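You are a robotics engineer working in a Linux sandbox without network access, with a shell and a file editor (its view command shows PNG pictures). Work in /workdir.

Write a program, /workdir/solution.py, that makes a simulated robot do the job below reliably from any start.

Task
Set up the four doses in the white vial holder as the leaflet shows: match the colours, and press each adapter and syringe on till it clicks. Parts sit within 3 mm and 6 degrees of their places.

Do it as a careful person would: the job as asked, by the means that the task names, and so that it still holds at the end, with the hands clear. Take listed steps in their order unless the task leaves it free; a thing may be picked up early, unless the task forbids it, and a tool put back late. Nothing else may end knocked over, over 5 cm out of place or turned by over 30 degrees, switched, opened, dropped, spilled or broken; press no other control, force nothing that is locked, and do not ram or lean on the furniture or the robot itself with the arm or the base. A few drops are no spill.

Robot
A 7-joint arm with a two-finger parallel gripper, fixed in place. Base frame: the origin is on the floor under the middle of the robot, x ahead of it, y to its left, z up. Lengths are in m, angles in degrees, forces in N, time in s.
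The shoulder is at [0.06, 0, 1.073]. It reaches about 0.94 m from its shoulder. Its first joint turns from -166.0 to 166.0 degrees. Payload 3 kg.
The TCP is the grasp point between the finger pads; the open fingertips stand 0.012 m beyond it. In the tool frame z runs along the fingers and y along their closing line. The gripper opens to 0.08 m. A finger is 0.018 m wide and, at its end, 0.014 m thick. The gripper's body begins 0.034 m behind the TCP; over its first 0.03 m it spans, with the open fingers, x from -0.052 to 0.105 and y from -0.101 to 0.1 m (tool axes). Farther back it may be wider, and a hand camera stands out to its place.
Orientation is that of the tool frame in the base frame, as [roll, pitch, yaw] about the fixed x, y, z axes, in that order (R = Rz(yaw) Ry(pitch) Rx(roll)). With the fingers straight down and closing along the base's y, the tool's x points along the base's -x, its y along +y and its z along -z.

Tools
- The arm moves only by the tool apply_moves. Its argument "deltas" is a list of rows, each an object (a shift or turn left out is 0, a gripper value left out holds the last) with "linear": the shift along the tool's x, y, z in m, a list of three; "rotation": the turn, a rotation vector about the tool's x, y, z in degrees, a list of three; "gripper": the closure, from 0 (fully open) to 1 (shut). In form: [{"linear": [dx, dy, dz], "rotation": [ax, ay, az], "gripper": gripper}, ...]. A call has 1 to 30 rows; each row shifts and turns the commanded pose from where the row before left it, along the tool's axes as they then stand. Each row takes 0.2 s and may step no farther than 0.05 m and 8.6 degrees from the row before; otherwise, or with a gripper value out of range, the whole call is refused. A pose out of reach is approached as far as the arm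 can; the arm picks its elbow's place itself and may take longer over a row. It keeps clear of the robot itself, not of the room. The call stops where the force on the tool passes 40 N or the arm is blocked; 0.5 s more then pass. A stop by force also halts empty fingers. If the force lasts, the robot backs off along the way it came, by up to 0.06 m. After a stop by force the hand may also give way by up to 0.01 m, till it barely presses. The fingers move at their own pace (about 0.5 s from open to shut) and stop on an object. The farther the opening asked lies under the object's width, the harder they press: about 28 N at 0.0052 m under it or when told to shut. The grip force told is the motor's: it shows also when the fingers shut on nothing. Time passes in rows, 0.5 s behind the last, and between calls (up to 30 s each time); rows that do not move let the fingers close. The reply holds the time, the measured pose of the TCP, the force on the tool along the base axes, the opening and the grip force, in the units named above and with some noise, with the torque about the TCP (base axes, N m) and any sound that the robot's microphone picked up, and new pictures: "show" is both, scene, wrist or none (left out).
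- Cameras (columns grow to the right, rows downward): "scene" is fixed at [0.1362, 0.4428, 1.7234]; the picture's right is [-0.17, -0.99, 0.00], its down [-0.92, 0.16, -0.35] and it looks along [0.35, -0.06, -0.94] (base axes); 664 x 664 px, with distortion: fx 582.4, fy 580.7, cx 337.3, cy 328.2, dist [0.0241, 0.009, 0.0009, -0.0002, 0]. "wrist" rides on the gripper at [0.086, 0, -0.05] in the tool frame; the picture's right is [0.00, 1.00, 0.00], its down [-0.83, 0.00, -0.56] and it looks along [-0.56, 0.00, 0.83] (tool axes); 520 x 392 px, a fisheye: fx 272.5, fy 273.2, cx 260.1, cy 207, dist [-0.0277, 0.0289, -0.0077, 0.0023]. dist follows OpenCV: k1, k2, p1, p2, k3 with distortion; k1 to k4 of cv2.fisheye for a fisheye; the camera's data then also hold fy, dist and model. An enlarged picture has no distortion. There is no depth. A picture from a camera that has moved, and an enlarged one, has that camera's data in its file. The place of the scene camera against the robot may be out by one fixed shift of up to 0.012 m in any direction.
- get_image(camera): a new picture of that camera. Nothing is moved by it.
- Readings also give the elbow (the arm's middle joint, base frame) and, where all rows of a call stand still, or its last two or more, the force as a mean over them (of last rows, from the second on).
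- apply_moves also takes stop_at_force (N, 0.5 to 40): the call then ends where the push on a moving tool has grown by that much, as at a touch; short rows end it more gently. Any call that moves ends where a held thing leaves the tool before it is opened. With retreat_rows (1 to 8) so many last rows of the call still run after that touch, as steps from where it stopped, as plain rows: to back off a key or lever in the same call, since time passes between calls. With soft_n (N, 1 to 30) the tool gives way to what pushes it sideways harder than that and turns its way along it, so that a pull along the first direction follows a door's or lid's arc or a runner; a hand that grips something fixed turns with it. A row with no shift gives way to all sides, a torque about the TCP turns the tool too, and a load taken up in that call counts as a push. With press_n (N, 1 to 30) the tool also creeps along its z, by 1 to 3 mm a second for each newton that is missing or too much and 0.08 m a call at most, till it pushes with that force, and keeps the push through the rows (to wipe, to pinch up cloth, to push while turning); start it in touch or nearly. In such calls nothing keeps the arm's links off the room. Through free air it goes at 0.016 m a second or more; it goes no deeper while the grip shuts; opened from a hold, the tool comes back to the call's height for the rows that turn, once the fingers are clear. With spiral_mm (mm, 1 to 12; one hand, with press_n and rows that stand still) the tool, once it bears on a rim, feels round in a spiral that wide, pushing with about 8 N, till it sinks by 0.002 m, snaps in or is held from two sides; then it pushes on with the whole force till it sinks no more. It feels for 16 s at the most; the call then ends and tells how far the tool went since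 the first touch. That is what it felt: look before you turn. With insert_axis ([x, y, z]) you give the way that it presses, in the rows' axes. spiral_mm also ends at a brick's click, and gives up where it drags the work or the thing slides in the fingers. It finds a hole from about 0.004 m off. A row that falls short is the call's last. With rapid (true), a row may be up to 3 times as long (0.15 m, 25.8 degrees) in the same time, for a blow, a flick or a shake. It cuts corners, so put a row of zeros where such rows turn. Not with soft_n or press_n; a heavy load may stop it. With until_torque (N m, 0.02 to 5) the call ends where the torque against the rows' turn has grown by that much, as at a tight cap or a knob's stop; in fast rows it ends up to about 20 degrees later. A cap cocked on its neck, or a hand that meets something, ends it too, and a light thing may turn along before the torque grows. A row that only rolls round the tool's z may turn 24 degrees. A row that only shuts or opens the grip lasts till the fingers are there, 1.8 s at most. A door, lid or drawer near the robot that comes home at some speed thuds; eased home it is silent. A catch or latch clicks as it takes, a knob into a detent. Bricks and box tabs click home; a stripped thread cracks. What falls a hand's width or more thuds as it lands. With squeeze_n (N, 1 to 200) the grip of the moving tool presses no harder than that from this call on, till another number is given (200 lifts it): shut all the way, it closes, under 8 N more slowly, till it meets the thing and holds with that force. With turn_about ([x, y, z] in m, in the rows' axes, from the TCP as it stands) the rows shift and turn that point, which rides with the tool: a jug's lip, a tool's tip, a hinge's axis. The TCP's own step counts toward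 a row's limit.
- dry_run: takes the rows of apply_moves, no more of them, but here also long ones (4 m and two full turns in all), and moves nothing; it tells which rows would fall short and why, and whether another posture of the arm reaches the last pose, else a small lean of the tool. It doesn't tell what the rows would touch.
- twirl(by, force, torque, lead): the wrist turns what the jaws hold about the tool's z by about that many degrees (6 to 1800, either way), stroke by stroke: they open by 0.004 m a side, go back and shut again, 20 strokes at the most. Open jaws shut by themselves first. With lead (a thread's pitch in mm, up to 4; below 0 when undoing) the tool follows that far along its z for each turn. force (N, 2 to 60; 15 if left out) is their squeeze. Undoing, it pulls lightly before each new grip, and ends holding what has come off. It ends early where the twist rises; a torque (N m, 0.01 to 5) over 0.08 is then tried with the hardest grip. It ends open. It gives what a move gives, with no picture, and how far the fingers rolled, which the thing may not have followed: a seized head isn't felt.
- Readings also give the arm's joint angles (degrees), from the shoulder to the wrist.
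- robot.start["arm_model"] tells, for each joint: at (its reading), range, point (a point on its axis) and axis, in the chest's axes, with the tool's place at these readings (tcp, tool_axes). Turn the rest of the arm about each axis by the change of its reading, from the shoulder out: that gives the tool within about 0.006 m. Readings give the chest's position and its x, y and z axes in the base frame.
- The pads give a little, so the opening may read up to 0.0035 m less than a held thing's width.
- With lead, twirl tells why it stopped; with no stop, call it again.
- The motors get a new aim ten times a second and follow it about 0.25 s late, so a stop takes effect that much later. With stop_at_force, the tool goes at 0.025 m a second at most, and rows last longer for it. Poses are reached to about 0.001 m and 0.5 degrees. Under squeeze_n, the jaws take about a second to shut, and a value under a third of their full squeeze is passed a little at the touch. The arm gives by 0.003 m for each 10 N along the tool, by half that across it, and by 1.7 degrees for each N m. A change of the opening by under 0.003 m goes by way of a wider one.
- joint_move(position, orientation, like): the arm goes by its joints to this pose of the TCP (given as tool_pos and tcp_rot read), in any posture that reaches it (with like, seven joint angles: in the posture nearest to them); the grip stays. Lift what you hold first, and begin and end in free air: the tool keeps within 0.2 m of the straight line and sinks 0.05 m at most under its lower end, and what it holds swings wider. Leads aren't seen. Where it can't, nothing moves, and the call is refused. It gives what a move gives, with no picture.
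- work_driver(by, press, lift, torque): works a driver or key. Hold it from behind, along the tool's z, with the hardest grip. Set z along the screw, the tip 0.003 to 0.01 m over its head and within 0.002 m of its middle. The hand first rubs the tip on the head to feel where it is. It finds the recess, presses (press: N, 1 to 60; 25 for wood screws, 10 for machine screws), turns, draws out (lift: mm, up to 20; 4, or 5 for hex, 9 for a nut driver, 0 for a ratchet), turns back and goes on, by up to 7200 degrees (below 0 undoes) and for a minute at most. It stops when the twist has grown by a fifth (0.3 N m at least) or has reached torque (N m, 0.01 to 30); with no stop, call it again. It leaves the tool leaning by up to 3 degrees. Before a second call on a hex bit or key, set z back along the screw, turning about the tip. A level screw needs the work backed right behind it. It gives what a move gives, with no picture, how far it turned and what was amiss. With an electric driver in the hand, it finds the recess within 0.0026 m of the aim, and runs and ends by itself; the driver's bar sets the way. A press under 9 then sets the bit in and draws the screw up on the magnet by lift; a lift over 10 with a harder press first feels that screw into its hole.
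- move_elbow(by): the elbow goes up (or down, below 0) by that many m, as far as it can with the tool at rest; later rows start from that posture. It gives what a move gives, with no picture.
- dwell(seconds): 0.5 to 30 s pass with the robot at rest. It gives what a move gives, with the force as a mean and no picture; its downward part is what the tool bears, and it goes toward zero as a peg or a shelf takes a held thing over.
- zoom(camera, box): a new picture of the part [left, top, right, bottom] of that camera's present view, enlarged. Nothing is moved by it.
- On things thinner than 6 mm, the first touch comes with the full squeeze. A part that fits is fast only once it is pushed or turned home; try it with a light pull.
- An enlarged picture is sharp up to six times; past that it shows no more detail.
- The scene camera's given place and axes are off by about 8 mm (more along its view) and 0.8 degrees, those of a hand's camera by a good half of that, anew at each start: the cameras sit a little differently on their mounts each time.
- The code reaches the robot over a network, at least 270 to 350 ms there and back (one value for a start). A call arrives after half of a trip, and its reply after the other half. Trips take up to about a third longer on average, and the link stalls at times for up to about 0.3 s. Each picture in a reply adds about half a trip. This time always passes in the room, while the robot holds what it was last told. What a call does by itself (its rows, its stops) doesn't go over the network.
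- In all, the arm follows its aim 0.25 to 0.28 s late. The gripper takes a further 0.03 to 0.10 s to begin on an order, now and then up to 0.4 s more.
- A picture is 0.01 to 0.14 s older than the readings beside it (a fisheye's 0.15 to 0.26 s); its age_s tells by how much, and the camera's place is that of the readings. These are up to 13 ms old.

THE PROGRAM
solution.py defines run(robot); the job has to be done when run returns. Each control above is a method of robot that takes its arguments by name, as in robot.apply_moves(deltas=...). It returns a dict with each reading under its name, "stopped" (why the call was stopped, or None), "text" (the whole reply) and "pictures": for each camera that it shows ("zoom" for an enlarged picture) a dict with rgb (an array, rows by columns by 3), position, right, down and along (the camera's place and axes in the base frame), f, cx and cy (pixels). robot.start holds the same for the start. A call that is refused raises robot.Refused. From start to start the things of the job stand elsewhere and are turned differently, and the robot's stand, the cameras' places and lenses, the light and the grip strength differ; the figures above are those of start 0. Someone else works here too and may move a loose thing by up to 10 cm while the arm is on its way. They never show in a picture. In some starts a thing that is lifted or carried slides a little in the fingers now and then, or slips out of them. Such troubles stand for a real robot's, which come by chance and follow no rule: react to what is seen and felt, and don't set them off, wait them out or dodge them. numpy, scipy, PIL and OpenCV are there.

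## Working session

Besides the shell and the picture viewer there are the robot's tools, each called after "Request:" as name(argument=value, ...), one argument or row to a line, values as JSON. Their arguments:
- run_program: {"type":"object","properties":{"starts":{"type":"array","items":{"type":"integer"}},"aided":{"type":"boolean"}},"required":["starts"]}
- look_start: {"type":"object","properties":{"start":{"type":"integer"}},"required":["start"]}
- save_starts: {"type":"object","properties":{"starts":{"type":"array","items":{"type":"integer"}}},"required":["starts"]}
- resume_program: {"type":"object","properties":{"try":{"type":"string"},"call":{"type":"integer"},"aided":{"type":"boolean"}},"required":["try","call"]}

Start 0 reads:
time: 0.0
tool_pos: [0.139, 0.3793, 1.0588]
tcp_rot: [-180.0, 0.0, 180.0]
force: [-0.3, -0.9, 0.6]
moment: [0.0, -0.03, 0.0]
grip_width: 0.0798
grasp_force: 0.2
joint angles: [78.1, -27.5, 0.2, 148.3, 0.1, 59.2, 78.2]
elbow: [0.0453, -0.0697, 1.3928]
chest position: [-0.0, -0.0001, 1.0732]
chest axes: [[1.0, 0.0, 0.0], [0.0, 1.0, 0.0], [0.0, 0.0, 1.0]]
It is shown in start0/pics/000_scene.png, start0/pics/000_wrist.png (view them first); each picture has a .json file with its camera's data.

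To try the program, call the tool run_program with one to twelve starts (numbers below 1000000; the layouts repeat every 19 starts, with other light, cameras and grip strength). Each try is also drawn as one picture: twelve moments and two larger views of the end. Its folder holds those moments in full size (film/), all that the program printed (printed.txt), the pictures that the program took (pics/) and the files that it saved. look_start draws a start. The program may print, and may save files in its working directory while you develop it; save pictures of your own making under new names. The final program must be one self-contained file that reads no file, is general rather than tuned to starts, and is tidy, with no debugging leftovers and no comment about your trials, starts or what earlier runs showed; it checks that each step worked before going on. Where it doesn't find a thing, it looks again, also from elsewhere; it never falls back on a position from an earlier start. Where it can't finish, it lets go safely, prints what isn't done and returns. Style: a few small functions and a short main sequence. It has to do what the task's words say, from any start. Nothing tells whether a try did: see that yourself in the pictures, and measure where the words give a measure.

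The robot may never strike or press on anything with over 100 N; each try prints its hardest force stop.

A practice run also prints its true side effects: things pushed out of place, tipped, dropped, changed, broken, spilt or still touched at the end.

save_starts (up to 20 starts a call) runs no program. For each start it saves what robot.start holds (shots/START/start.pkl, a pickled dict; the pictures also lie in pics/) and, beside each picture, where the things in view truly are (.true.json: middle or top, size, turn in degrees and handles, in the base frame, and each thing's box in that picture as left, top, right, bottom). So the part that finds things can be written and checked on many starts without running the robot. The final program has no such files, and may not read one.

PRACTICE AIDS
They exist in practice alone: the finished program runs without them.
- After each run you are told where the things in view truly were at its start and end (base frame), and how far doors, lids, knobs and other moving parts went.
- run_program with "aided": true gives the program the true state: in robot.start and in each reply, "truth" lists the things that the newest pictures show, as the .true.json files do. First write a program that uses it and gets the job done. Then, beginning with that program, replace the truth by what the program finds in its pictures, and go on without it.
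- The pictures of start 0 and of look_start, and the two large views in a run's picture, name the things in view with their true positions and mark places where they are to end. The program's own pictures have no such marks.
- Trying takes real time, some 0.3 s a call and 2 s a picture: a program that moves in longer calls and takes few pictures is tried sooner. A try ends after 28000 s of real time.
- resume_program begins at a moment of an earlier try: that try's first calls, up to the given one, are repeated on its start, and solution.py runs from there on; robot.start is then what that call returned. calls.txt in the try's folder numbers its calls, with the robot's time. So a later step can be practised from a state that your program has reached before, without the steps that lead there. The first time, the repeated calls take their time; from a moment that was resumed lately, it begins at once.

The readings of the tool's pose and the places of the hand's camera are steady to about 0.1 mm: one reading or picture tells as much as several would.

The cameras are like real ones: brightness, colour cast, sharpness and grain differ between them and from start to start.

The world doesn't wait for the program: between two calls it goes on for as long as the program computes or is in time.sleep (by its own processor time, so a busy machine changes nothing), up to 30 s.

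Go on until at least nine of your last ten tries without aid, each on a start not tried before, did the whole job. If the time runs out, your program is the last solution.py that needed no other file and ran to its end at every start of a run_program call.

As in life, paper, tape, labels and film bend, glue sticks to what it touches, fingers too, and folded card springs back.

```bash
cd /workdir; ls -laR . | head -50; cat start0/pics/*.json
```

```text
.:
total 16
drwxr-xr-x  4 agent agent 4096 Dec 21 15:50 .
drwxr-xr-x 22 root  root  4096 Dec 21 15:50 ..
drwxr-xr-x  2 agent agent 4096 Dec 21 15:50 pics
drwxr-xr-x  3 agent agent 4096 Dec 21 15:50 start0

./pics:
total 8
drwxr-xr-x 2 agent agent 4096 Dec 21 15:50 .
drwxr-xr-x 4 agent agent 4096 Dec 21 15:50 ..

./start0:
total 12
drwxr-xr-x 3 agent agent 4096 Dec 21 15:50 .
drwxr-xr-x 4 agent agent 4096 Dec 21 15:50 ..
drwxr-xr-x 2 agent agent 4096 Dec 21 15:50 pics

./start0/pics:
total 876
drwxr-xr-x 2 agent agent   4096 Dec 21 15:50 .
drwxr-xr-x 3 agent agent   4096 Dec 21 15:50 ..
-rw-r--r-- 1 agent agent    276 Jan  1  1970 000_scene.json
-rw-r--r-- 1 agent agent 603372 Jan  1  1970 000_scene.png
-rw-r--r-- 1 agent agent    274 Jan  1  1970 000_wrist.json
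-rw-r--r-- 1 agent agent 273590 Jan  1  1970 000_wrist.png
{"position": [0.1362, 0.4428, 1.7234], "right": [-0.1661, -0.9861, 0.0], "down": [-0.9233, 0.1556, -0.3511], "along": [0.3462, -0.0583, -0.9363], "f": 582.4, "cx": 337.3, "cy": 328.2, "fy": 580.7, "dist": [0.0241, 0.009, 0.0009, -0.0002, 0], "model": "radial", "age_s": 0.026}{"position": [0.0528, 0.3798, 1.1086], "right": [-0.0005, 1.0, -0.0012], "down": [0.8275, 0.0011, 0.5614], "along": [0.5614, -0.0007, -0.8275], "f": 272.5, "cx": 260.1, "cy": 207.0, "fy": 273.2, "dist": [-0.0277, 0.0289, -0.0077, 0.0023], "model": "fisheye", "age_s": 0.193}
```

View /workdir/start0/pics/000_scene.png

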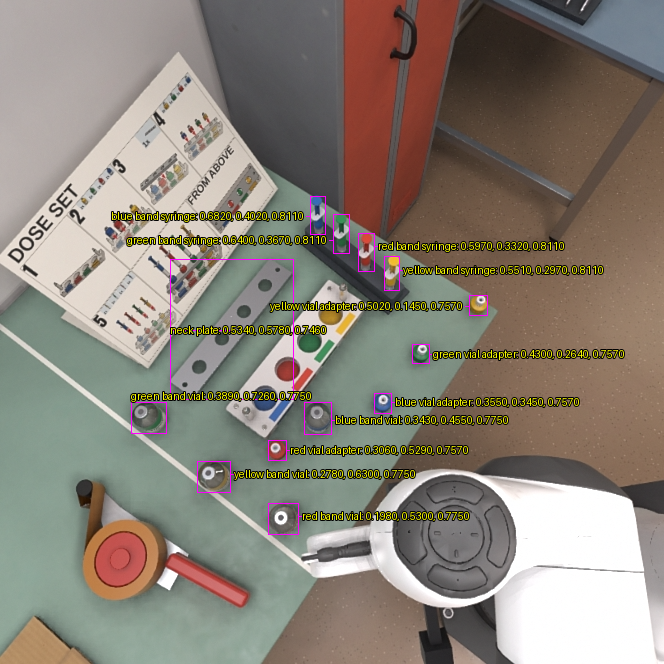

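View /workdir/start0/pics/000_wrist.png

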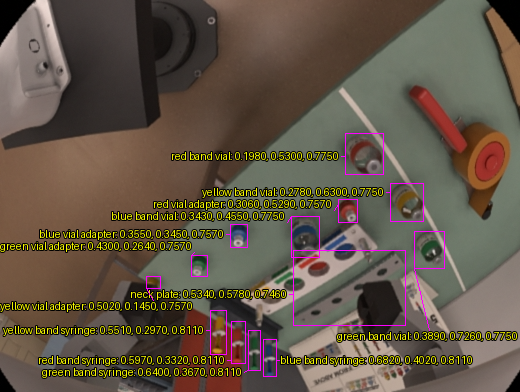

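```bash
cd /workdir; nproc; python3 -c "import cv2,scipy,numpy,sys;print(cv2.__version__,scipy.__version__,numpy.__version__,sys.version)"; pip list 2>/dev/null | head -50
cat > solution.py <<'E'
from PIL import Image
def run(robot):
    print({k:(v if k not in('pictures',) else list(v)) for k,v in robot.start.items()})
    for i,b in enumerate([[0,40,300,370],[0,200,130,330],[60,140,190,270],[120,50,250,180],[150,140,280,270],[80,230,220,370],[160,250,370,460],[290,190,420,320],[230,380,350,500],[120,390,240,510]]):
        r=robot.zoom(camera='scene',box=b)
        p=r['pictures']['zoom']
        print({k:v for k,v in p.items() if k!='rgb'},p['rgb'].shape, r['text'])
E
```

```text
2
4.12.0 1.16.1 2.3.5 3.13.15 (main, Aug  5 2026, 12:25:43) [GCC 15.3.0]
```

Request:
run_program(
  starts=[0],
  aided=true,
)

```text
start 0: the program ran to its end; ended at 6 s after 10 calls; force stops 0; side effects: none; picture: runs/001_start0/film.png
truly, at the start (base frame, m): neck plate middle [0.534, 0.578, 0.746], turned -44.0 degrees; blue band vial middle [0.343, 0.455, 0.775], turned -144.0 degrees; red band vial middle [0.198, 0.53, 0.775], turned -67.0 degrees; green band vial middle [0.389, 0.726, 0.775], turned -62.0 degrees; yellow band vial middle [0.278, 0.63, 0.775], turned -23.0 degrees; blue vial adapter middle [0.355, 0.345, 0.757], turned -53.0 degrees; blue band syringe middle [0.682, 0.402, 0.811], turned -51.0 degrees; red vial adapter middle [0.306, 0.529, 0.757], turned 39.0 degrees; red band syringe middle [0.597, 0.332, 0.811], turned -51.0 degrees; green vial adapter middle [0.43, 0.264, 0.757], turned 114.0 degrees; green band syringe middle [0.64, 0.367, 0.811], turned -51.0 degrees; yellow vial adapter middle [0.502, 0.145, 0.757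], turned 25.0 degrees; yellow band syringe middle [0.551, 0.297, 0.811], turned -51.0 degrees
truly, at the end (base frame, m): neck plate middle [0.534, 0.578, 0.746], turned -44.0 degrees; blue band vial middle [0.343, 0.455, 0.775], turned -144.0 degrees; red band vial middle [0.198, 0.53, 0.775], turned -67.0 degrees; green band vial middle [0.389, 0.726, 0.775], turned -62.0 degrees; yellow band vial middle [0.278, 0.63, 0.775], turned -23.0 degrees; blue vial adapter middle [0.355, 0.345, 0.757], turned -53.0 degrees; blue band syringe middle [0.682, 0.402, 0.811], turned -51.0 degrees; red vial adapter middle [0.306, 0.529, 0.757], turned 39.0 degrees; red band syringe middle [0.597, 0.332, 0.811], turned -51.0 degrees; green vial adapter middle [0.43, 0.264, 0.757], turned 114.0 degrees; green band syringe middle [0.64, 0.367, 0.811], turned -51.0 degrees; yellow vial adapter middle [0.502, 0.145, 0.757], turned 25.0 degrees; yellow band syringe middle [0.551, 0.297, 0.811], turned -51.0 degrees
0583, -0.9363]), 'f': 2979.1, 'cx': 1714.6, 'cy': 655.2, 'age_s': 0.033} (664, 664, 3) 5.12 times; it has an f, cx and cy of its own
{'position': array([0.1362, 0.4428, 1.7234]), 'right': array([-0.1661, -0.9861,  0.    ]), 'down': array([-0.9233,  0.1556, -0.3511]), 'along': array([ 0.3462, -0.0583, -0.9363]), 'f': 2975.4, 'cx': 1410.6, 'cy': 960.9, 'age_s': 0.023} (664, 664, 3) 5.11 times; it has an f, cx and cy of its own
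{'position': array([0.1362, 0.4428, 1.7234]), 'right': array([-0.1661, -0.9861,  0.    ]), 'down': array([-0.9233,  0.1556, -0.3511]), 'along': array([ 0.3462, -0.0583, -0.9363]), 'f': 2984.6, 'cx': 1108.2, 'cy': 1422.2, 'age_s': 0.022} (664, 664, 3) 5.12 times; it has an f, cx and cy of its own
{'position': array([0.1362, 0.4428, 1.7234]), 'right': array([-0.1661, -0.9861,  0.    ]), 'down': array([-0.9233,  0.1556, -0.3511]), 'along': array([ 0.3462, -0.0583, -0.9363]), 'f': 2973.6, 'cx': 954.5, 'cy': 961.5, 'age_s': 0.028} (664, 664, 3) 5.11 times; it has an f, cx and cy of its own
{'position': array([0.1362, 0.4428, 1.7234]), 'right': array([-0.1661, -0.9861,  0.    ]), 'down': array([-0.9233,  0.1556, -0.3511]), 'along': array([ 0.3462, -0.0583, -0.9363]), 'f': 2757.8, 'cx': 1215.1, 'cy': 465.9, 'age_s': 0.034} (664, 664, 3) 4.74 times; it has an f, cx and cy of its own
{'position': array([0.1362, 0.4428, 1.7234]), 'right': array([-0.1661, -0.9861,  0.    ]), 'down': array([-0.9233,  0.1556, -0.3511]), 'along': array([ 0.3462, -0.0583, -0.9363]), 'f': 1838.9, 'cx': 559.4, 'cy': 247.4, 'age_s': 0.016} (664, 664, 3) 3.16 times; it has an f, cx and cy of its own
{'position': array([0.1362, 0.4428, 1.7234]), 'right': array([-0.1661, -0.9861,  0.    ]), 'down': array([-0.9233,  0.1556, -0.3511]), 'along': array([ 0.3462, -0.0583, -0.9363]), 'f': 2968.0, 'cx': 241.8, 'cy': 705.9, 'age_s': 0.046} (664, 664, 3) 5.10 times; it has an f, cx and cy of its own
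{'position': array([0.1362, 0.4428, 1.7234]), 'right': array([-0.1661, -0.9861,  0.    ]), 'down': array([-0.9233,  0.1556, -0.3511]), 'along': array([ 0.3462, -0.0583, -0.9363]), 'f': 3223.7, 'cx': 593.3, 'cy': -287.0, 'age_s': 0.018} (664, 664, 3) 5.54 times; it has an f, cx and cy of its own
{'position': array([0.1362, 0.4428, 1.7234]), 'right': array([-0.1661, -0.9861,  0.    ]), 'down': array([-0.9233,  0.1556, -0.3511]), 'along': array([ 0.3462, -0.0583, -0.9363]), 'f': 3225.8, 'cx': 1199.6, 'cy': -341.7, 'age_s': 0.034} (664, 664, 3) 5.54 times; it has an f, cx and cy of its own
```

Request:
save_starts(
  starts=[0,1,2,3,4,5,6,7,8,9,10,11,12,13,14,15,16,17,18],
)

```text
shots/0: start.pkl, pics/000_scene.true.json, pics/000_wrist.true.json
shots/1: start.pkl, pics/000_scene.true.json, pics/000_wrist.true.json
shots/2: start.pkl, pics/000_scene.true.json, pics/000_wrist.true.json
shots/3: start.pkl, pics/000_scene.true.json, pics/000_wrist.true.json
shots/4: start.pkl, pics/000_scene.true.json, pics/000_wrist.true.json
shots/5: start.pkl, pics/000_scene.true.json, pics/000_wrist.true.json
shots/6: start.pkl, pics/000_scene.true.json, pics/000_wrist.true.json
shots/7: start.pkl, pics/000_scene.true.json, pics/000_wrist.true.json
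shots/8: start.pkl, pics/000_scene.true.json, pics/000_wrist.true.json
shots/9: start.pkl, pics/000_scene.true.json, pics/000_wrist.true.json
shots/10: start.pkl, pics/000_scene.true.json, pics/000_wrist.true.json
shots/11: start.pkl, pics/000_scene.true.json, pics/000_wrist.true.json
shots/12: start.pkl, pics/000_scene.true.json, pics/000_wrist.true.json
shots/13: start.pkl, pics/000_scene.true.json, pics/000_wrist.true.json
shots/14: start.pkl, pics/000_scene.true.json, pics/000_wrist.true.json
shots/15: start.pkl, pics/000_scene.true.json, pics/000_wrist.true.json
shots/16: start.pkl, pics/000_scene.true.json, pics/000_wrist.true.json
shots/17: start.pkl, pics/000_scene.true.json, pics/000_wrist.true.json
shots/18: start.pkl, pics/000_scene.true.json, pics/000_wrist.true.json
```

```bash
cd /workdir; ls -R runs/001_start0 shots/0; head -c 5000 runs/001_start0/printed.txt; cat shots/0/pics/000_scene.true.json
```

```text
runs/001_start0:
calls.txt
film
film.png
pics
printed.txt
solution.py

runs/001_start0/film:
00_0s.png
01_0s.png
02_0s.png
03_6s.png
04_6s.png
05_6s.png
06_6s.png
07_6s.png
08_6s.png
09_6s.png
10_6s.png
11_6s.png

runs/001_start0/pics:
000_scene.json
000_scene.png
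000_wrist.json
000_wrist.png
001_zoom.json
001_zoom.png
002_zoom.json
002_zoom.png
003_zoom.json
003_zoom.png
004_zoom.json
004_zoom.png
005_zoom.json
005_zoom.png
006_zoom.json
006_zoom.png
007_zoom.json
007_zoom.png
008_zoom.json
008_zoom.png
009_zoom.json
009_zoom.png
010_zoom.json
010_zoom.png

shots/0:
pics
start.pkl

shots/0/pics:
000_scene.json
000_scene.png
000_scene.true.json
000_wrist.json
000_wrist.png
000_wrist.true.json
{'stopped': None, 'text': 'time: 0.0\ntool_pos: [0.139, 0.3793, 1.0588]\ntcp_rot: [-180.0, 0.0, 180.0]\nforce: [-0.3, -0.9, 0.6]\nmoment: [0.0, -0.03, 0.0]\ngrip_width: 0.0798\ngrasp_force: 0.2\njoint angles: [78.1, -27.5, 0.2, 148.3, 0.1, 59.2, 78.2]\nelbow: [0.0453, -0.0697, 1.3928]\nchest position: [-0.0, -0.0001, 1.0732]\nchest axes: [[1.0, 0.0, 0.0], [0.0, 1.0, 0.0], [0.0, 0.0, 1.0]]', 'time': 0.0, 'tool_pos': [0.139, 0.3793, 1.0588], 'tcp_rot': [-180.0, 0.0, 180.0], 'force': [-0.3, -0.9, 0.6], 'moment': [0.0, -0.03, 0.0], 'grip_width': 0.0798, 'grasp_force': 0.2, 'joint angles': [78.1, -27.5, 0.2, 148.3, 0.1, 59.2, 78.2], 'elbow': [0.0453, -0.0697, 1.3928], 'chest position': [-0.0, -0.0001, 1.0732], 'chest axes': [[1.0, 0.0, 0.0], [0.0, 1.0, 0.0], [0.0, 0.0, 1.0]], 'truth': [{'name': 'neck plate', 'centre': [0.534, 0.578, 0.746], 'size': [0.282, 0.051, 0.013], 'yaw': -44.0, 'tilt': 0, 'foot_top_z': [0.74, 0.753]}, {'name': 'blue band vial', 'centre': [0.343, 0.455, 0.775], 'size': [0.042, 0.042, 0.069], 'yaw': -144.0, 'tilt': 0, 'foot_top_z': [0.74, 0.809]}, {'name': 'red band vial', 'centre': [0.198, 0.53, 0.775], 'size': [0.042, 0.042, 0.069], 'yaw': -67.0, 'tilt': 0, 'foot_top_z': [0.74, 0.809]}, {'name': 'green band vial', 'centre': [0.389, 0.726, 0.775], 'size': [0.042, 0.042, 0.069], 'yaw': -62.0, 'tilt': 0, 'foot_top_z': [0.74, 0.809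]}, {'name': 'yellow band vial', 'centre': [0.278, 0.63, 0.775], 'size': [0.042, 0.042, 0.069], 'yaw': -23.0, 'tilt': 0, 'foot_top_z': [0.74, 0.809]}, {'name': 'blue vial adapter', 'centre': [0.355, 0.345, 0.757], 'size': [0.029, 0.029, 0.034], 'yaw': -53.0, 'tilt': 0, 'foot_top_z': [0.74, 0.774]}, {'name': 'blue band syringe', 'centre': [0.682, 0.402, 0.811], 'size': [0.028, 0.018, 0.13], 'yaw': -51.0, 'tilt': 0, 'foot_top_z': [0.746, 0.875]}, {'name': 'red vial adapter', 'centre': [0.306, 0.529, 0.757], 'size': [0.029, 0.029, 0.034], 'yaw': 39.0, 'tilt': 0, 'foot_top_z': [0.74, 0.774]}, {'name': 'red band syringe', 'centre': [0.597, 0.332, 0.811], 'size': [0.028, 0.018, 0.13], 'yaw': -51.0, 'tilt': 1, 'foot_top_z': [0.746, 0.876]}, {'name': 'green vial adapter', 'centre': [0.43, 0.264, 0.757], 'size': [0.029, 0.029, 0.034], 'yaw': 114.0, 'tilt': 0, 'foot_top_z': [0.74, 0.774]}, {'name': 'green band syringe', 'centre': [0.64, 0.367, 0.811], 'size': [0.028, 0.018, 0.13], 'yaw': -51.0, 'tilt': 1, 'foot_top_z': [0.746, 0.876]}, {'name': 'yellow vial adapter', 'centre': [0.502, 0.145, 0.757], 'size': [0.029, 0.029, 0.034], 'yaw': 25.0, 'tilt': 0, 'foot_top_z': [0.74, 0.774]}, {'name': 'yellow band syringe', 'centre': [0.551, 0.297, 0.811], 'size': [0.028, 0.018, 0.13], 'yaw': -51.0, 'tilt': 0, 'foot_top_z': [0.746, 0.876]}], 'pictures': ['scene', 'wrist'], 'arm_model': {'at': [78.06, -27.46, 0.19, 148.28, 0.1, 59.19, 78.18], 'range': [[-164.0, 164.0], [-99.0, 99.0], [-164.0, 164.0], [6.0, 174.0], [-164.0, 164.0], [-33.0, 179.0], [-209.0, 119.0]], 'point': [[0.06, 0.0, 0.0], [0.06, 0.0, 0.0], [0.0298, -0.1426, 0.2804], [0.0447, -0.0709, 0.3184], [0.1208, 0.2933, 0.1926], [0.1208, 0.2933, 0.1926], [0.1388, 0.3794, 0.0856]], 'axis': [[0.0, 0.0, 1.0], [-0.9784, 0.2069, 0.0], [-0.0954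, -0.4512, 0.8873], [-0.979, 0.204, -0.0015], [0.176, 0.8406, -0.5122], [-0.9788, 0.2049, 0.0], [0.0, 0.0, -1.0]], 'slides': [False, False, False, False, False, False, False], 'tcp': [0.1389, 0.3794, -0.0144], 'tool_axes': [[-1.0, 0.0, 0.0], [0.0, 1.0, 0.0], [0.0, 0.0, -1.0]]}}
{'position': array([0.1362, 0.4428, 1.7234]), 'right': array([-0.1661, -0.9861,  0.    ]), 'down': array([-0.9233,  0.1556, -0.3511]), 'along': array([ 0.3462, -0.0583, -0.9363]), 'f': 1173.8, 'cx': 676.7, 'cy': 579.5, 'age_s': 0.037} (664, 664, 3) 2.02 times; it has an f, cx and cy of its own
{'position': array([0.1362, 0.4428, 1.7234]), 'right': array([-0.1661, -0.9861,  0.    ]), 'down': array([-0.9233,  0.1556, -0.3511]), 'along': array([ 0.3462, -0.0583, -0.9363]), 'f': 2979.1, 'cx': 1714.6, 'cy': 655.2, 'age_s': 0.033} (664, 664, 3) 5.12 times; it has an f, cx and cy of its own
{'position': array([0.1362, 0.4428, 1.7234]), 'right': array([-0.1661, -0.9861,  0.    ]), 'down': array([-0.9233,  0.1556, -0.3511]), 'along': array([ 0.3462, -0.0583, -0.9363]), 'f': 2975.4, 'cx': 1410.6, 'cy': 960.9, 'age_s': 0.023} (664, 664, 3) 5.11 times; it has an f, cx and cy of its own
{'position': array([0.1362, 0.4428, 1.7234]), 'right': array([-0.1661, -0.9861,  0.    ]), 'down': array([-0.9233,  0.1556, -0.3511]), 'along': array([ 0.3462, -0.0583, -0.9363]), 'f': 2984.6, 'cx': 1108.2, 'cy': 1422.2, 'age_s': 0.022} (664, 664, 3) 5.12 times; it has an f, cx and cy of its own
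{'position': array([0.1362, 0.4428, 1.7234]), 'right': array([-0.1661, -0.9861,  0.    ]), 'down': array([-0.9233,  0.1556, -0.3511]), 'along': array([ 0.3462, -0.0583, -0.9363]), 'f': 2973.6, 'cx': 954.5, 'cy': 961.5, 'age_s': 0.028} (664, 664, 3) 5.11 times; it has an f, cx and cy of its own
{'position': array([0.1362, 0.4428, 1.7234]), 'right': array([-0.16{"time_s": 0.0, "things": [{"name": "neck plate", "centre": [0.534, 0.578, 0.746], "size": [0.282, 0.051, 0.013], "yaw": -44.0, "tilt": 0, "foot_top_z": [0.74, 0.753], "box": [170, 259, 293, 399]}, {"name": "blue band vial", "centre": [0.343, 0.455, 0.775], "size": [0.042, 0.042, 0.069], "yaw": -144.0, "tilt": 0, "foot_top_z": [0.74, 0.809], "box": [304, 402, 331, 434]}, {"name": "red band vial", "centre": [0.198, 0.53, 0.775], "size": [0.042, 0.042, 0.069], "yaw": -67.0, "tilt": 0, "foot_top_z": [0.74, 0.809], "box": [268, 503, 298, 534]}, {"name": "green band vial", "centre": [0.389, 0.726, 0.775], "size": [0.042, 0.042, 0.069], "yaw": -62.0, "tilt": 0, "foot_top_z": [0.74, 0.809], "box": [131, 402, 166, 433]}, {"name": "yellow band vial", "centre": [0.278, 0.63, 0.775], "size": [0.042, 0.042, 0.069], "yaw": -23.0, "tilt": 0, "foot_top_z": [0.74, 0.809], "box": [197, 461, 230, 492]}, {"name": "blue vial adapter", "centre": [0.355, 0.345, 0.757], "size": [0.029, 0.029, 0.034], "yaw": -53.0, "tilt": 0, "foot_top_z": [0.74, 0.774], "box": [374, 393, 391, 413]}, {"name": "blue band syringe", "centre": [0.682, 0.402, 0.811], "size": [0.028, 0.018, 0.13], "yaw": -51.0, "tilt": 0, "foot_top_z": [0.746, 0.875], "box": [310, 196, 325, 234]}, {"name": "red vial adapter", "centre": [0.306, 0.529, 0.757], "size": [0.029, 0.029, 0.034], "yaw": 39.0, "tilt": 0, "foot_top_z": [0.74, 0.774], "box": [268, 440, 286, 460]}, {"name":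 "red band syringe", "centre": [0.597, 0.332, 0.811], "size": [0.028, 0.018, 0.13], "yaw": -51.0, "tilt": 1, "foot_top_z": [0.746, 0.876], "box": [358, 233, 374, 271]}, {"name": "green vial adapter", "centre": [0.43, 0.264, 0.757], "size": [0.029, 0.029, 0.034], "yaw": 114.0, "tilt": 0, "foot_top_z": [0.74, 0.774], "box": [412, 344, 429, 363]}, {"name": "green band syringe", "centre": [0.64, 0.367, 0.811], "size": [0.028, 0.018, 0.13], "yaw": -51.0, "tilt": 1, "foot_top_z": [0.746, 0.876], "box": [333, 214, 349, 253]}, {"name": "yellow vial adapter", "centre": [0.502, 0.145, 0.757], "size": [0.029, 0.029, 0.034], "yaw": 25.0, "tilt": 0, "foot_top_z": [0.74, 0.774], "box": [469, 295, 487, 315]}, {"name": "yellow band syringe", "centre": [0.551, 0.297, 0.811], "size": [0.028, 0.018, 0.13], "yaw": -51.0, "tilt": 0, "foot_top_z": [0.746, 0.876], "box": [384, 256, 399, 290]}]}
```

View /workdir/runs/001_start0/pics/001_zoom.png

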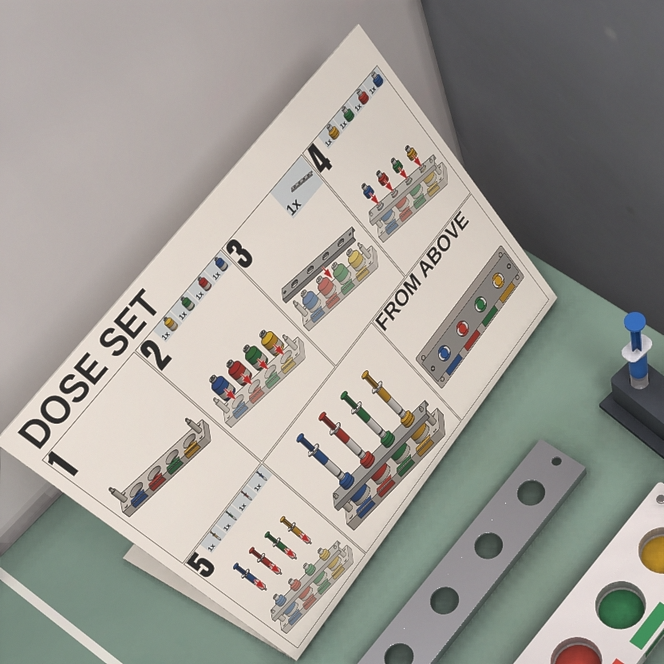

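View /workdir/runs/001_start0/pics/003_zoom.png

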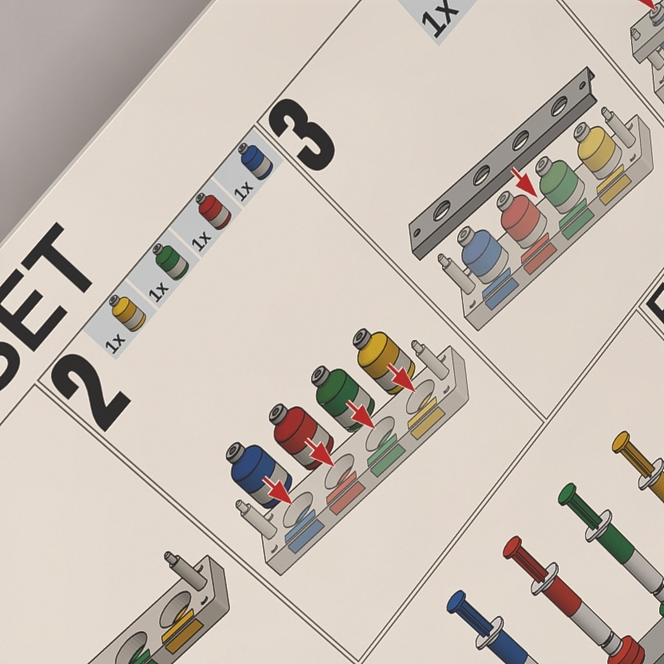

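View /workdir/runs/001_start0/pics/004_zoom.png

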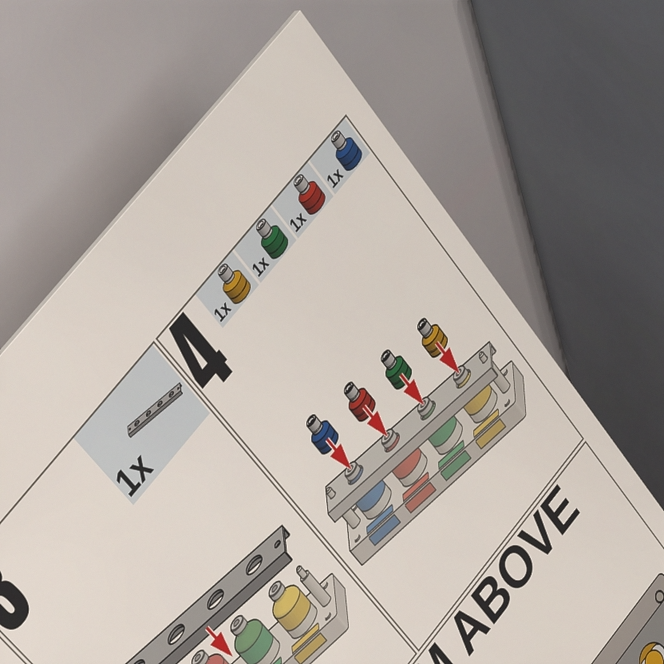

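View /workdir/runs/001_start0/pics/006_zoom.png

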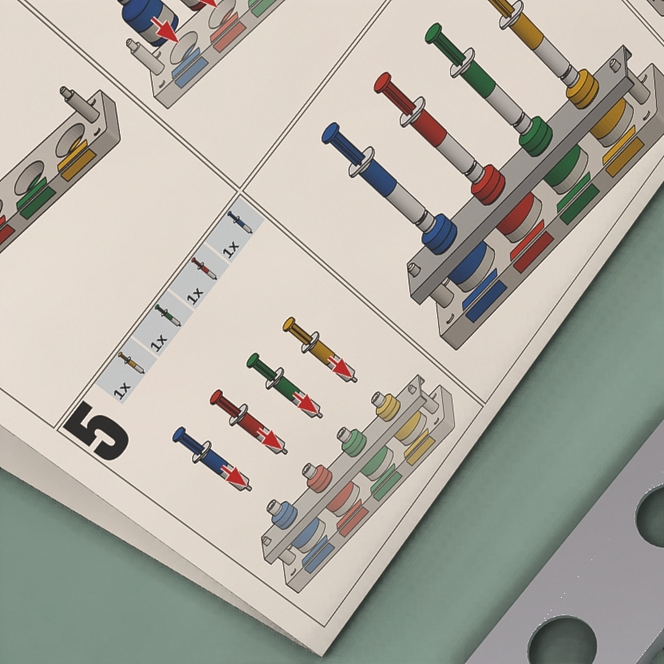

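View /workdir/runs/001_start0/pics/007_zoom.png

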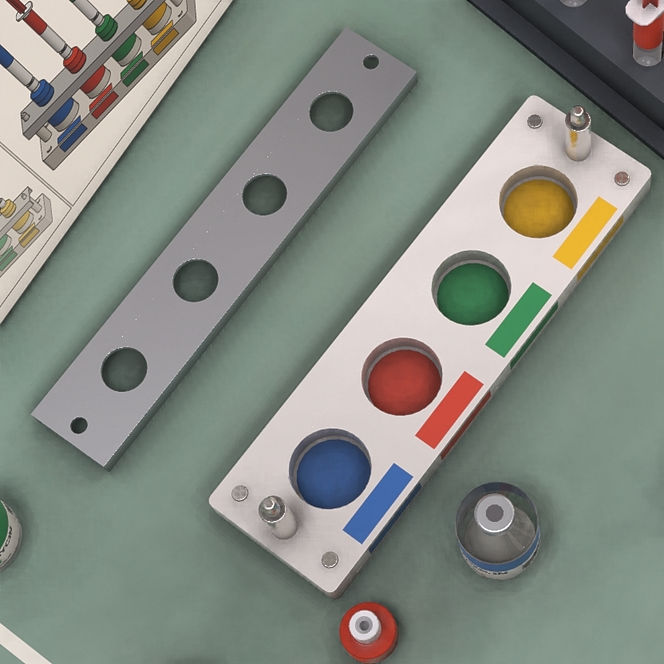

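View /workdir/runs/001_start0/pics/008_zoom.png

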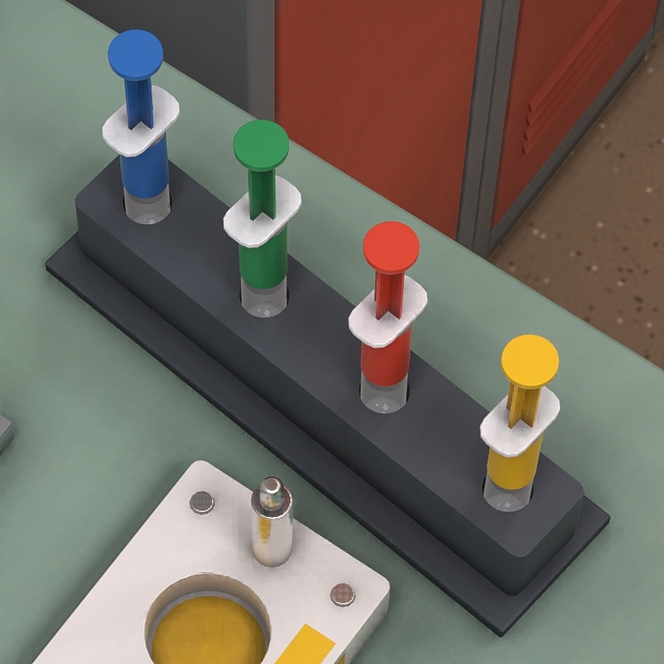

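View /workdir/runs/001_start0/pics/009_zoom.png

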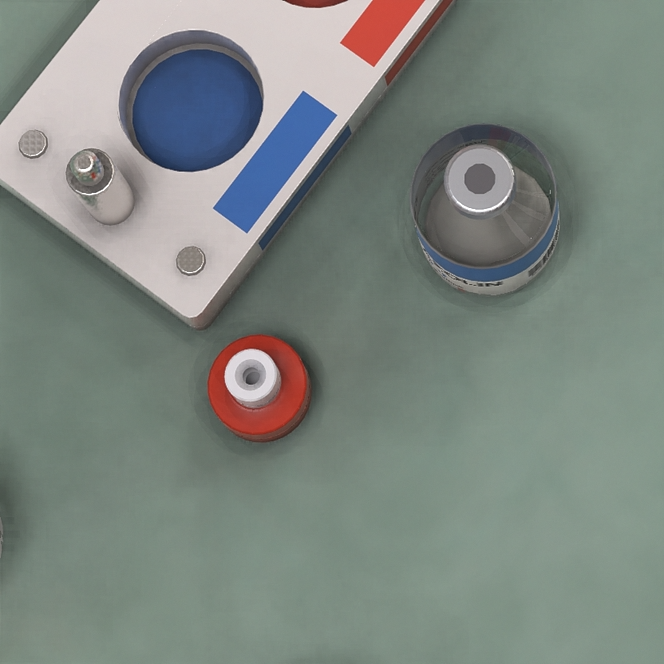

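```bash
cd /workdir; mkdir -p tmp; cat > mont.py <<'E'
import sys,cv2,numpy as np
def mont(files,out,cols,scale=1.0):
    ims=[cv2.imread(f) if isinstance(f,str) else f for f in files]
    ims=[cv2.resize(i,None,fx=scale,fy=scale,interpolation=cv2.INTER_AREA if scale<1 else cv2.INTER_CUBIC) for i in ims]
    h=max(i.shape[0] for i in ims);w=max(i.shape[1] for i in ims)
    rows=(len(ims)+cols-1)//cols
    M=np.zeros((rows*h,cols*w,3),np.uint8)
    for k,i in enumerate(ims):
        M[k//cols*h:k//cols*h+i.shape[0],k%cols*w:k%cols*w+i.shape[1]]=i
    cv2.imwrite(out,M)
if __name__=='__main__':
    mont(sys.argv[4:],sys.argv[1],int(sys.argv[2]),float(sys.argv[3]))
E
python3 mont.py tmp/a.png 3 1 shots/{1,2,3,4,5,6}/pics/000_scene.png
python3 mont.py tmp/b.png 3 1 shots/{7,8,9,10,11,12}/pics/000_scene.png
python3 mont.py tmp/c.png 3 1 shots/{13,14,15,16,17,18}/pics/000_scene.png
python3 - <<'E'
import pickle,json
for s in range(19):
    d=pickle.load(open(f'shots/{s}/start.pkl','rb'))
    T=json.load(open(f'shots/{s}/pics/000_scene.true.json'))['things']
    print(s,d['tool_pos'],d['tcp_rot'],d['chest position'],d['joint angles'],d['pictures']['scene']['position'],d['pictures']['scene']['along'],d['pictures']['scene']['f'],d['pictures']['wrist']['f'],len(T))
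    seen=set()
    for t in T:
        k=t['name'].split()[-1]
        if k in seen: continue
        seen.add(k); print('    ',t['name'],t['centre'],t['size'],t['yaw'],t['foot_top_z'])
E
```

```text
0 [0.139, 0.3793, 1.0588] [-180.0, 0.0, 180.0] [-0.0, -0.0001, 1.0732] [78.1, -27.5, 0.2, 148.3, 0.1, 59.2, 78.2] [0.1362 0.4428 1.7234] [ 0.3462 -0.0583 -0.9363] 582.4 272.5 13
     neck plate [0.534, 0.578, 0.746] [0.282, 0.051, 0.013] -44.0 [0.74, 0.753]
     blue band vial [0.343, 0.455, 0.775] [0.042, 0.042, 0.069] -144.0 [0.74, 0.809]
     blue vial adapter [0.355, 0.345, 0.757] [0.029, 0.029, 0.034] -53.0 [0.74, 0.774]
     blue band syringe [0.682, 0.402, 0.811] [0.028, 0.018, 0.13] -51.0 [0.746, 0.875]
1 [0.1429, 0.3983, 1.0912] [-180.0, 0.0, -180.0] [-0.0001, 0.0, 1.0729] [76.9, -25.6, 1.3, 141.8, 0.6, 63.8, 77.8] [0.2815 0.2685 1.6456] [ 0.1009  0.3797 -0.9196] 813.4 272.5 13
     neck plate [0.441, 0.655, 0.746] [0.282, 0.051, 0.013] -41.0 [0.74, 0.753]
     blue band vial [0.117, 0.679, 0.775] [0.042, 0.042, 0.069] 132.0 [0.74, 0.809]
     blue vial adapter [0.338, 0.359, 0.757] [0.029, 0.029, 0.034] -32.0 [0.74, 0.774]
     blue band syringe [0.553, 0.492, 0.811] [0.028, 0.018, 0.13] -47.0 [0.746, 0.875]
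2 [0.1847, 0.4037, 1.0639] [-180.0, 0.0, 180.0] [0.0001, 0.0002, 1.0729] [71.5, -21.2, 1.2, 142.1, 0.5, 59.1, 72.4] [0.2925 0.0835 1.7145] [ 0.1068  0.327  -0.939 ] 795.0 272.5 14
     neck plate [0.44, 0.423, 0.746] [0.282, 0.051, 0.013] -43.0 [0.74, 0.753]
     blue band vial [0.213, 0.535, 0.775] [0.042, 0.042, 0.069] 31.0 [0.74, 0.809]
     blue vial adapter [0.355, 0.259, 0.757] [0.029, 0.029, 0.034] 38.0 [0.74, 0.774]
     blue band syringe [0.615, 0.32, 0.811] [0.028, 0.018, 0.13] -46.0 [0.746, 0.875]
     red tape gun [0.062, 0.626, 0.769] [0.307, 0.125, 0.058] 55.0 [0.74, 0.798]
3 [0.3676, 0.2146, 1.102] [180.0, 0.0, -180.0] [-0.0001, -0.0, 1.0731] [36.1, -32.2, -1.0, 145.3, -0.6, 66.9, 35.4] [0.066  0.4234 1.6647] [ 0.3368  0.0435 -0.9406] 676.8 272.5 14
     neck plate [0.46, 0.521, 0.746] [0.282, 0.051, 0.013] -28.0 [0.74, 0.753]
     blue band vial [0.294, 0.405, 0.775] [0.042, 0.042, 0.069] 176.0 [0.74, 0.809]
     blue vial adapter [0.215, 0.465, 0.757] [0.029, 0.029, 0.034] -80.0 [0.74, 0.774]
     blue band syringe [0.56, 0.322, 0.811] [0.028, 0.018, 0.13] -45.0 [0.746, 0.875]
     syringe stand [0.501, 0.263, 0.76] [0.06, 0.22, 0.04] -45.0 [0.74, 0.78]
4 [0.4192, 0.2094, 1.0779] [-180.0, 0.0, -180.0] [0.0001, -0.0002, 1.0729] [29.0, -23.3, 1.1, 141.8, 0.5, 61.5, 29.8] [ 0.4141 -0.122   1.6804] [ 0.273   0.3121 -0.91  ] 740.5 272.5 13
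     neck plate [0.789, 0.186, 0.746] [0.282, 0.051, 0.013] -96.0 [0.74, 0.753]
     blue band vial [0.473, 0.34, 0.775] [0.042, 0.042, 0.069] -6.0 [0.74, 0.809]
     blue vial adapter [0.565, 0.024, 0.757] [0.029, 0.029, 0.034] -107.0 [0.74, 0.774]
     blue band syringe [0.752, -0.088, 0.811] [0.028, 0.018, 0.13] -84.0 [0.746, 0.875]
5 [0.043, 0.3807, 1.048] [-180.0, 0.0, 180.0] [-0.0001, -0.0, 1.073] [67.3, -30.6, 24.1, 150.0, 14.0, 59.2, 81.1] [ 0.068  -0.0178  2.0383] [ 0.2187  0.3428 -0.9136] 887.2 272.5 14
     neck plate [0.444, 0.51, 0.746] [0.282, 0.051, 0.013] -47.0 [0.74, 0.753]
     blue band vial [0.137, 0.413, 0.775] [0.042, 0.042, 0.069] 12.0 [0.74, 0.809]
     blue vial adapter [0.202, 0.292, 0.757] [0.029, 0.029, 0.034] -136.0 [0.74, 0.774]
     blue band syringe [0.492, 0.271, 0.811] [0.028, 0.018, 0.13] -44.0 [0.746, 0.875]
     red tape gun [0.062, 0.696, 0.769] [0.307, 0.125, 0.058] 55.0 [0.74, 0.798]
6 [0.0469, 0.5072, 1.0786] [180.0, 0.0, -180.0] [0.0001, -0.0002, 1.0729] [59.5, -8.4, 30.8, 125.7, 4.8, 61.6, 87.8] [0.1362 0.3693 1.7324] [ 0.2911  0.1254 -0.9484] 887.2 272.5 14
     neck plate [0.526, 0.537, 0.746] [0.282, 0.051, 0.013] -43.0 [0.74, 0.753]
     blue band vial [0.253, 0.382, 0.775] [0.042, 0.042, 0.069] -90.0 [0.74, 0.809]
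     blue vial adapter [0.221, 0.53, 0.757] [0.029, 0.029, 0.034] -73.0 [0.74, 0.774]
     blue band syringe [0.566, 0.381, 0.811] [0.028, 0.018, 0.13] -44.0 [0.746, 0.875]
     red tape gun [0.097, 0.732, 0.769] [0.307, 0.125, 0.058] 55.0 [0.74, 0.798]
7 [0.3877, 0.0648, 1.0714] [-180.0, 0.0, -180.0] [0.0, -0.0002, 1.0729] [18.3, -39.5, -6.6, 154.8, -4.6, 64.6, 15.2] [0.0565 0.1712 1.6788] [ 0.3126  0.2195 -0.9242] 709.9 272.5 14
     neck plate [0.468, 0.496, 0.746] [0.282, 0.051, 0.013] -40.0 [0.74, 0.753]
     blue band vial [0.29, 0.593, 0.775] [0.042, 0.042, 0.069] -103.0 [0.74, 0.809]
     blue vial adapter [0.218, 0.571, 0.757] [0.029, 0.029, 0.034] 80.0 [0.74, 0.774]
     blue band syringe [0.601, 0.298, 0.811] [0.028, 0.018, 0.13] -48.0 [0.746, 0.875]
     syringe stand [0.538, 0.242, 0.76] [0.06, 0.22, 0.04] -48.0 [0.74, 0.78]
8 [0.439, 0.2066, 1.0268] [180.0, 0.0, -179.9] [-0.0001, 0.0, 1.073] [27.3, -16.8, 1.3, 143.9, 0.5, 52.9, 28.2] [ 0.2307 -0.0723  1.7081] [ 0.3041  0.1257 -0.9443] 818.2 272.5 15
     neck plate [0.583, 0.14, 0.746] [0.282, 0.051, 0.013] -70.0 [0.74, 0.753]
     blue band vial [0.295, 0.272, 0.775] [0.042, 0.042, 0.069] -154.0 [0.74, 0.809]
     blue vial adapter [0.361, 0.033, 0.757] [0.029, 0.029, 0.034] 13.0 [0.74, 0.774]
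     blue band syringe [0.583, -0.166, 0.811] [0.028, 0.018, 0.13] -94.0 [0.746, 0.875]
     red tape gun [0.436, 0.449, 0.769] [0.307, 0.125, 0.058] 10.0 [0.74, 0.798]
     dose leaflet [0.775, 0.121, 0.873] [0.42, 0.193, 0.265] -92.0 [0.74, 1.005]
9 [0.3151, 0.4404, 1.0549] [-180.0, 0.0, -180.0] [-0.0001, 0.0001, 1.0729] [58.0, -5.5, 1.9, 127.5, 0.2, 58.0, 59.8] [0.2783 0.2667 1.7112] [ 0.1305  0.1071 -0.9857] 621.2 272.5 16
     neck plate [0.462, 0.482, 0.746] [0.282, 0.051, 0.013] -41.0 [0.74, 0.753]
     blue band vial [0.146, 0.517, 0.775] [0.042, 0.042, 0.069] 109.0 [0.74, 0.809]
     blue vial adapter [0.201, 0.468, 0.757] [0.029, 0.029, 0.034] 155.0 [0.74, 0.774]
     blue band syringe [0.591, 0.331, 0.811] [0.028, 0.018, 0.13] -41.0 [0.746, 0.875]
     syringe stand [0.536, 0.267, 0.76] [0.06, 0.22, 0.04] -41.0 [0.74, 0.78]
     dose leaflet [0.615, 0.631, 0.873] [0.42, 0.193, 0.265] -51.0 [0.74, 1.005]
     red tape gun [0.097, 0.661, 0.769] [0.307, 0.125, 0.058] 55.0 [0.74, 0.798]
10 [0.3557, 0.4323, 1.0513] [-180.0, 0.0, -180.0] [0.0, -0.0, 1.0729] [55.6, -2.8, 0.1, 125.0, 0.0, 57.8, 55.6] [0.3211 0.0561 2.0233] [-0.0102  0.3346 -0.9423] 887.2 272.5 15
     neck plate [0.496, 0.609, 0.746] [0.282, 0.051, 0.013] 130.0 [0.74, 0.753]
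     blue band vial [0.32, 0.321, 0.775] [0.042, 0.042, 0.069] 36.0 [0.74, 0.809]
     blue vial adapter [0.391, 0.194, 0.757] [0.029, 0.029, 0.034] 22.0 [0.74, 0.774]
     blue band syringe [0.575, 0.341, 0.811] [0.028, 0.018, 0.13] -53.0 [0.746, 0.875]
     syringe stand [0.508, 0.291, 0.76] [0.06, 0.22, 0.04] -53.0 [0.74, 0.78]
     dose leaflet [0.629, 0.716, 0.873] [0.42, 0.193, 0.265] -51.0 [0.74, 1.005]
11 [0.0284, 0.498, 1.0283] [-180.0, 0.0, -180.0] [0.0001, 0.0, 1.0728] [63.1, -6.3, 30.1, 131.6, 3.9, 53.9, 90.7] [0.341  0.239  1.7035] [ 0.0208  0.3032 -0.9527] 643.7 272.5 14
     neck plate [0.463, 0.535, 0.746] [0.282, 0.051, 0.013] -43.0 [0.74, 0.753]
     blue band vial [0.345, 0.773, 0.775] [0.042, 0.042, 0.069] -1.0 [0.74, 0.809]
     blue vial adapter [0.275, 0.677, 0.757] [0.029, 0.029, 0.034] 34.0 [0.74, 0.774]
     blue band syringe [0.619, 0.401, 0.811] [0.028, 0.018, 0.13] -47.0 [0.746, 0.875]
     red tape gun [0.097, 0.732, 0.769] [0.307, 0.125, 0.058] 55.0 [0.74, 0.798]
12 [0.1212, 0.5242, 1.0784] [179.9, 0.0, -180.0] [0.0002, -0.0002, 1.0729] [80.7, -3.7, 2.5, 121.8, 0.2, 61.8, 83.2] [0.2038 0.3602 1.7562] [ 0.1646  0.1584 -0.9736] 574.1 272.5 13
     neck plate [0.461, 0.671, 0.746] [0.282, 0.051, 0.013] -58.0 [0.74, 0.753]
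     blue band vial [0.224, 0.765, 0.775] [0.042, 0.042, 0.069] 139.0 [0.74, 0.809]
     blue vial adapter [0.168, 0.603, 0.757] [0.029, 0.029, 0.034] 38.0 [0.74, 0.774]
     blue band syringe [0.585, 0.502, 0.811] [0.028, 0.018, 0.13] -45.0 [0.746, 0.875]
13 [0.3969, 0.3432, 1.0365] [-180.0, 0.0, -180.0] [-0.0002, 0.0001, 1.0731] [45.4, -9.1, 0.1, 134.3, 0.0, 54.7, 45.5] [-0.2906  0.4441  1.4048] [ 0.7309 -0.1139 -0.6729] 709.4 272.5 15
     neck plate [0.428, 0.452, 0.746] [0.282, 0.051, 0.013] -43.0 [0.74, 0.753]
     blue band vial [0.116, 0.476, 0.775] [0.042, 0.042, 0.069] 68.0 [0.74, 0.809]
     blue vial adapter [0.147, 0.396, 0.757] [0.029, 0.029, 0.034] -102.0 [0.74, 0.774]
     blue band syringe [0.56, 0.288, 0.811] [0.028, 0.018, 0.13] -39.0 [0.746, 0.875]
     syringe stand [0.507, 0.223, 0.76] [0.06, 0.22, 0.04] -39.0 [0.74, 0.78]
     dose leaflet [0.556, 0.558, 0.873] [0.42, 0.193, 0.265] -47.0 [0.74, 1.005]
14 [0.4098, 0.0577, 1.0301] [-180.0, 0.0, -180.0] [0.0001, 0.0001, 1.0729] [7.8, -32.0, 1.5, 156.2, 1.0, 55.8, 8.5] [0.3823 0.3186 1.7694] [ 0.0303  0.1512 -0.988 ] 725.3 272.5 14
     neck plate [0.532, 0.605, 0.746] [0.282, 0.051, 0.013] -42.0 [0.74, 0.753]
     blue band vial [0.284, 0.327, 0.775] [0.042, 0.042, 0.069] -1.0 [0.74, 0.809]
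     blue vial adapter [0.461, 0.351, 0.757] [0.029, 0.029, 0.034] 105.0 [0.74, 0.774]
     blue band syringe [0.58, 0.368, 0.811] [0.028, 0.018, 0.13] -41.0 [0.746, 0.875]
     syringe stand [0.526, 0.305, 0.76] [0.06, 0.22, 0.04] -41.0 [0.74, 0.78]
15 [0.3508, 0.3352, 1.0784] [180.0, 0.0, 180.0] [-0.0001, -0.0, 1.0731] [49.0, -18.2, 0.1, 137.1, 0.0, 61.1, 49.0] [-0.24    0.386   1.4841] [ 0.6452 -0.0936 -0.7582] 754.6 272.5 15
     neck plate [0.427, 0.424, 0.746] [0.282, 0.051, 0.013] -41.0 [0.74, 0.753]
     blue band vial [0.192, 0.454, 0.775] [0.042, 0.042, 0.069] 95.0 [0.74, 0.809]
     blue vial adapter [0.307, 0.296, 0.757] [0.029, 0.029, 0.034] -133.0 [0.74, 0.774]
     blue band syringe [0.523, 0.229, 0.811] [0.028, 0.018, 0.13] -50.0 [0.746, 0.875]
     syringe stand [0.459, 0.175, 0.76] [0.06, 0.22, 0.04] -50.0 [0.74, 0.78]
     dose leaflet [0.562, 0.573, 0.873] [0.42, 0.193, 0.265] -34.0 [0.74, 1.005]
16 [0.4599, 0.3092, 1.0787] [180.0, 0.0, 180.0] [0.0001, 0.0001, 1.073] [37.7, -7.4, 0.0, 126.0, 0.0, 61.4, 37.7] [-0.0055  0.2833  1.7231] [ 0.2382  0.1391 -0.9612] 704.1 272.5 15
     neck plate [0.371, 0.565, 0.746] [0.282, 0.051, 0.013] -45.0 [0.74, 0.753]
     blue band vial [0.002, 0.483, 0.775] [0.042, 0.042, 0.069] 74.0 [0.74, 0.809]
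     blue vial adapter [0.262, 0.397, 0.757] [0.029, 0.029, 0.034] -54.0 [0.74, 0.774]
     blue band syringe [0.51, 0.387, 0.811] [0.028, 0.018, 0.13] -42.0 [0.746, 0.875]
     syringe stand [0.453, 0.325, 0.76] [0.06, 0.22, 0.04] -42.0 [0.74, 0.78]Traceback (most recent call last):
  File "<stdin>", line 10, in <module>
KeyError: 'size'
```

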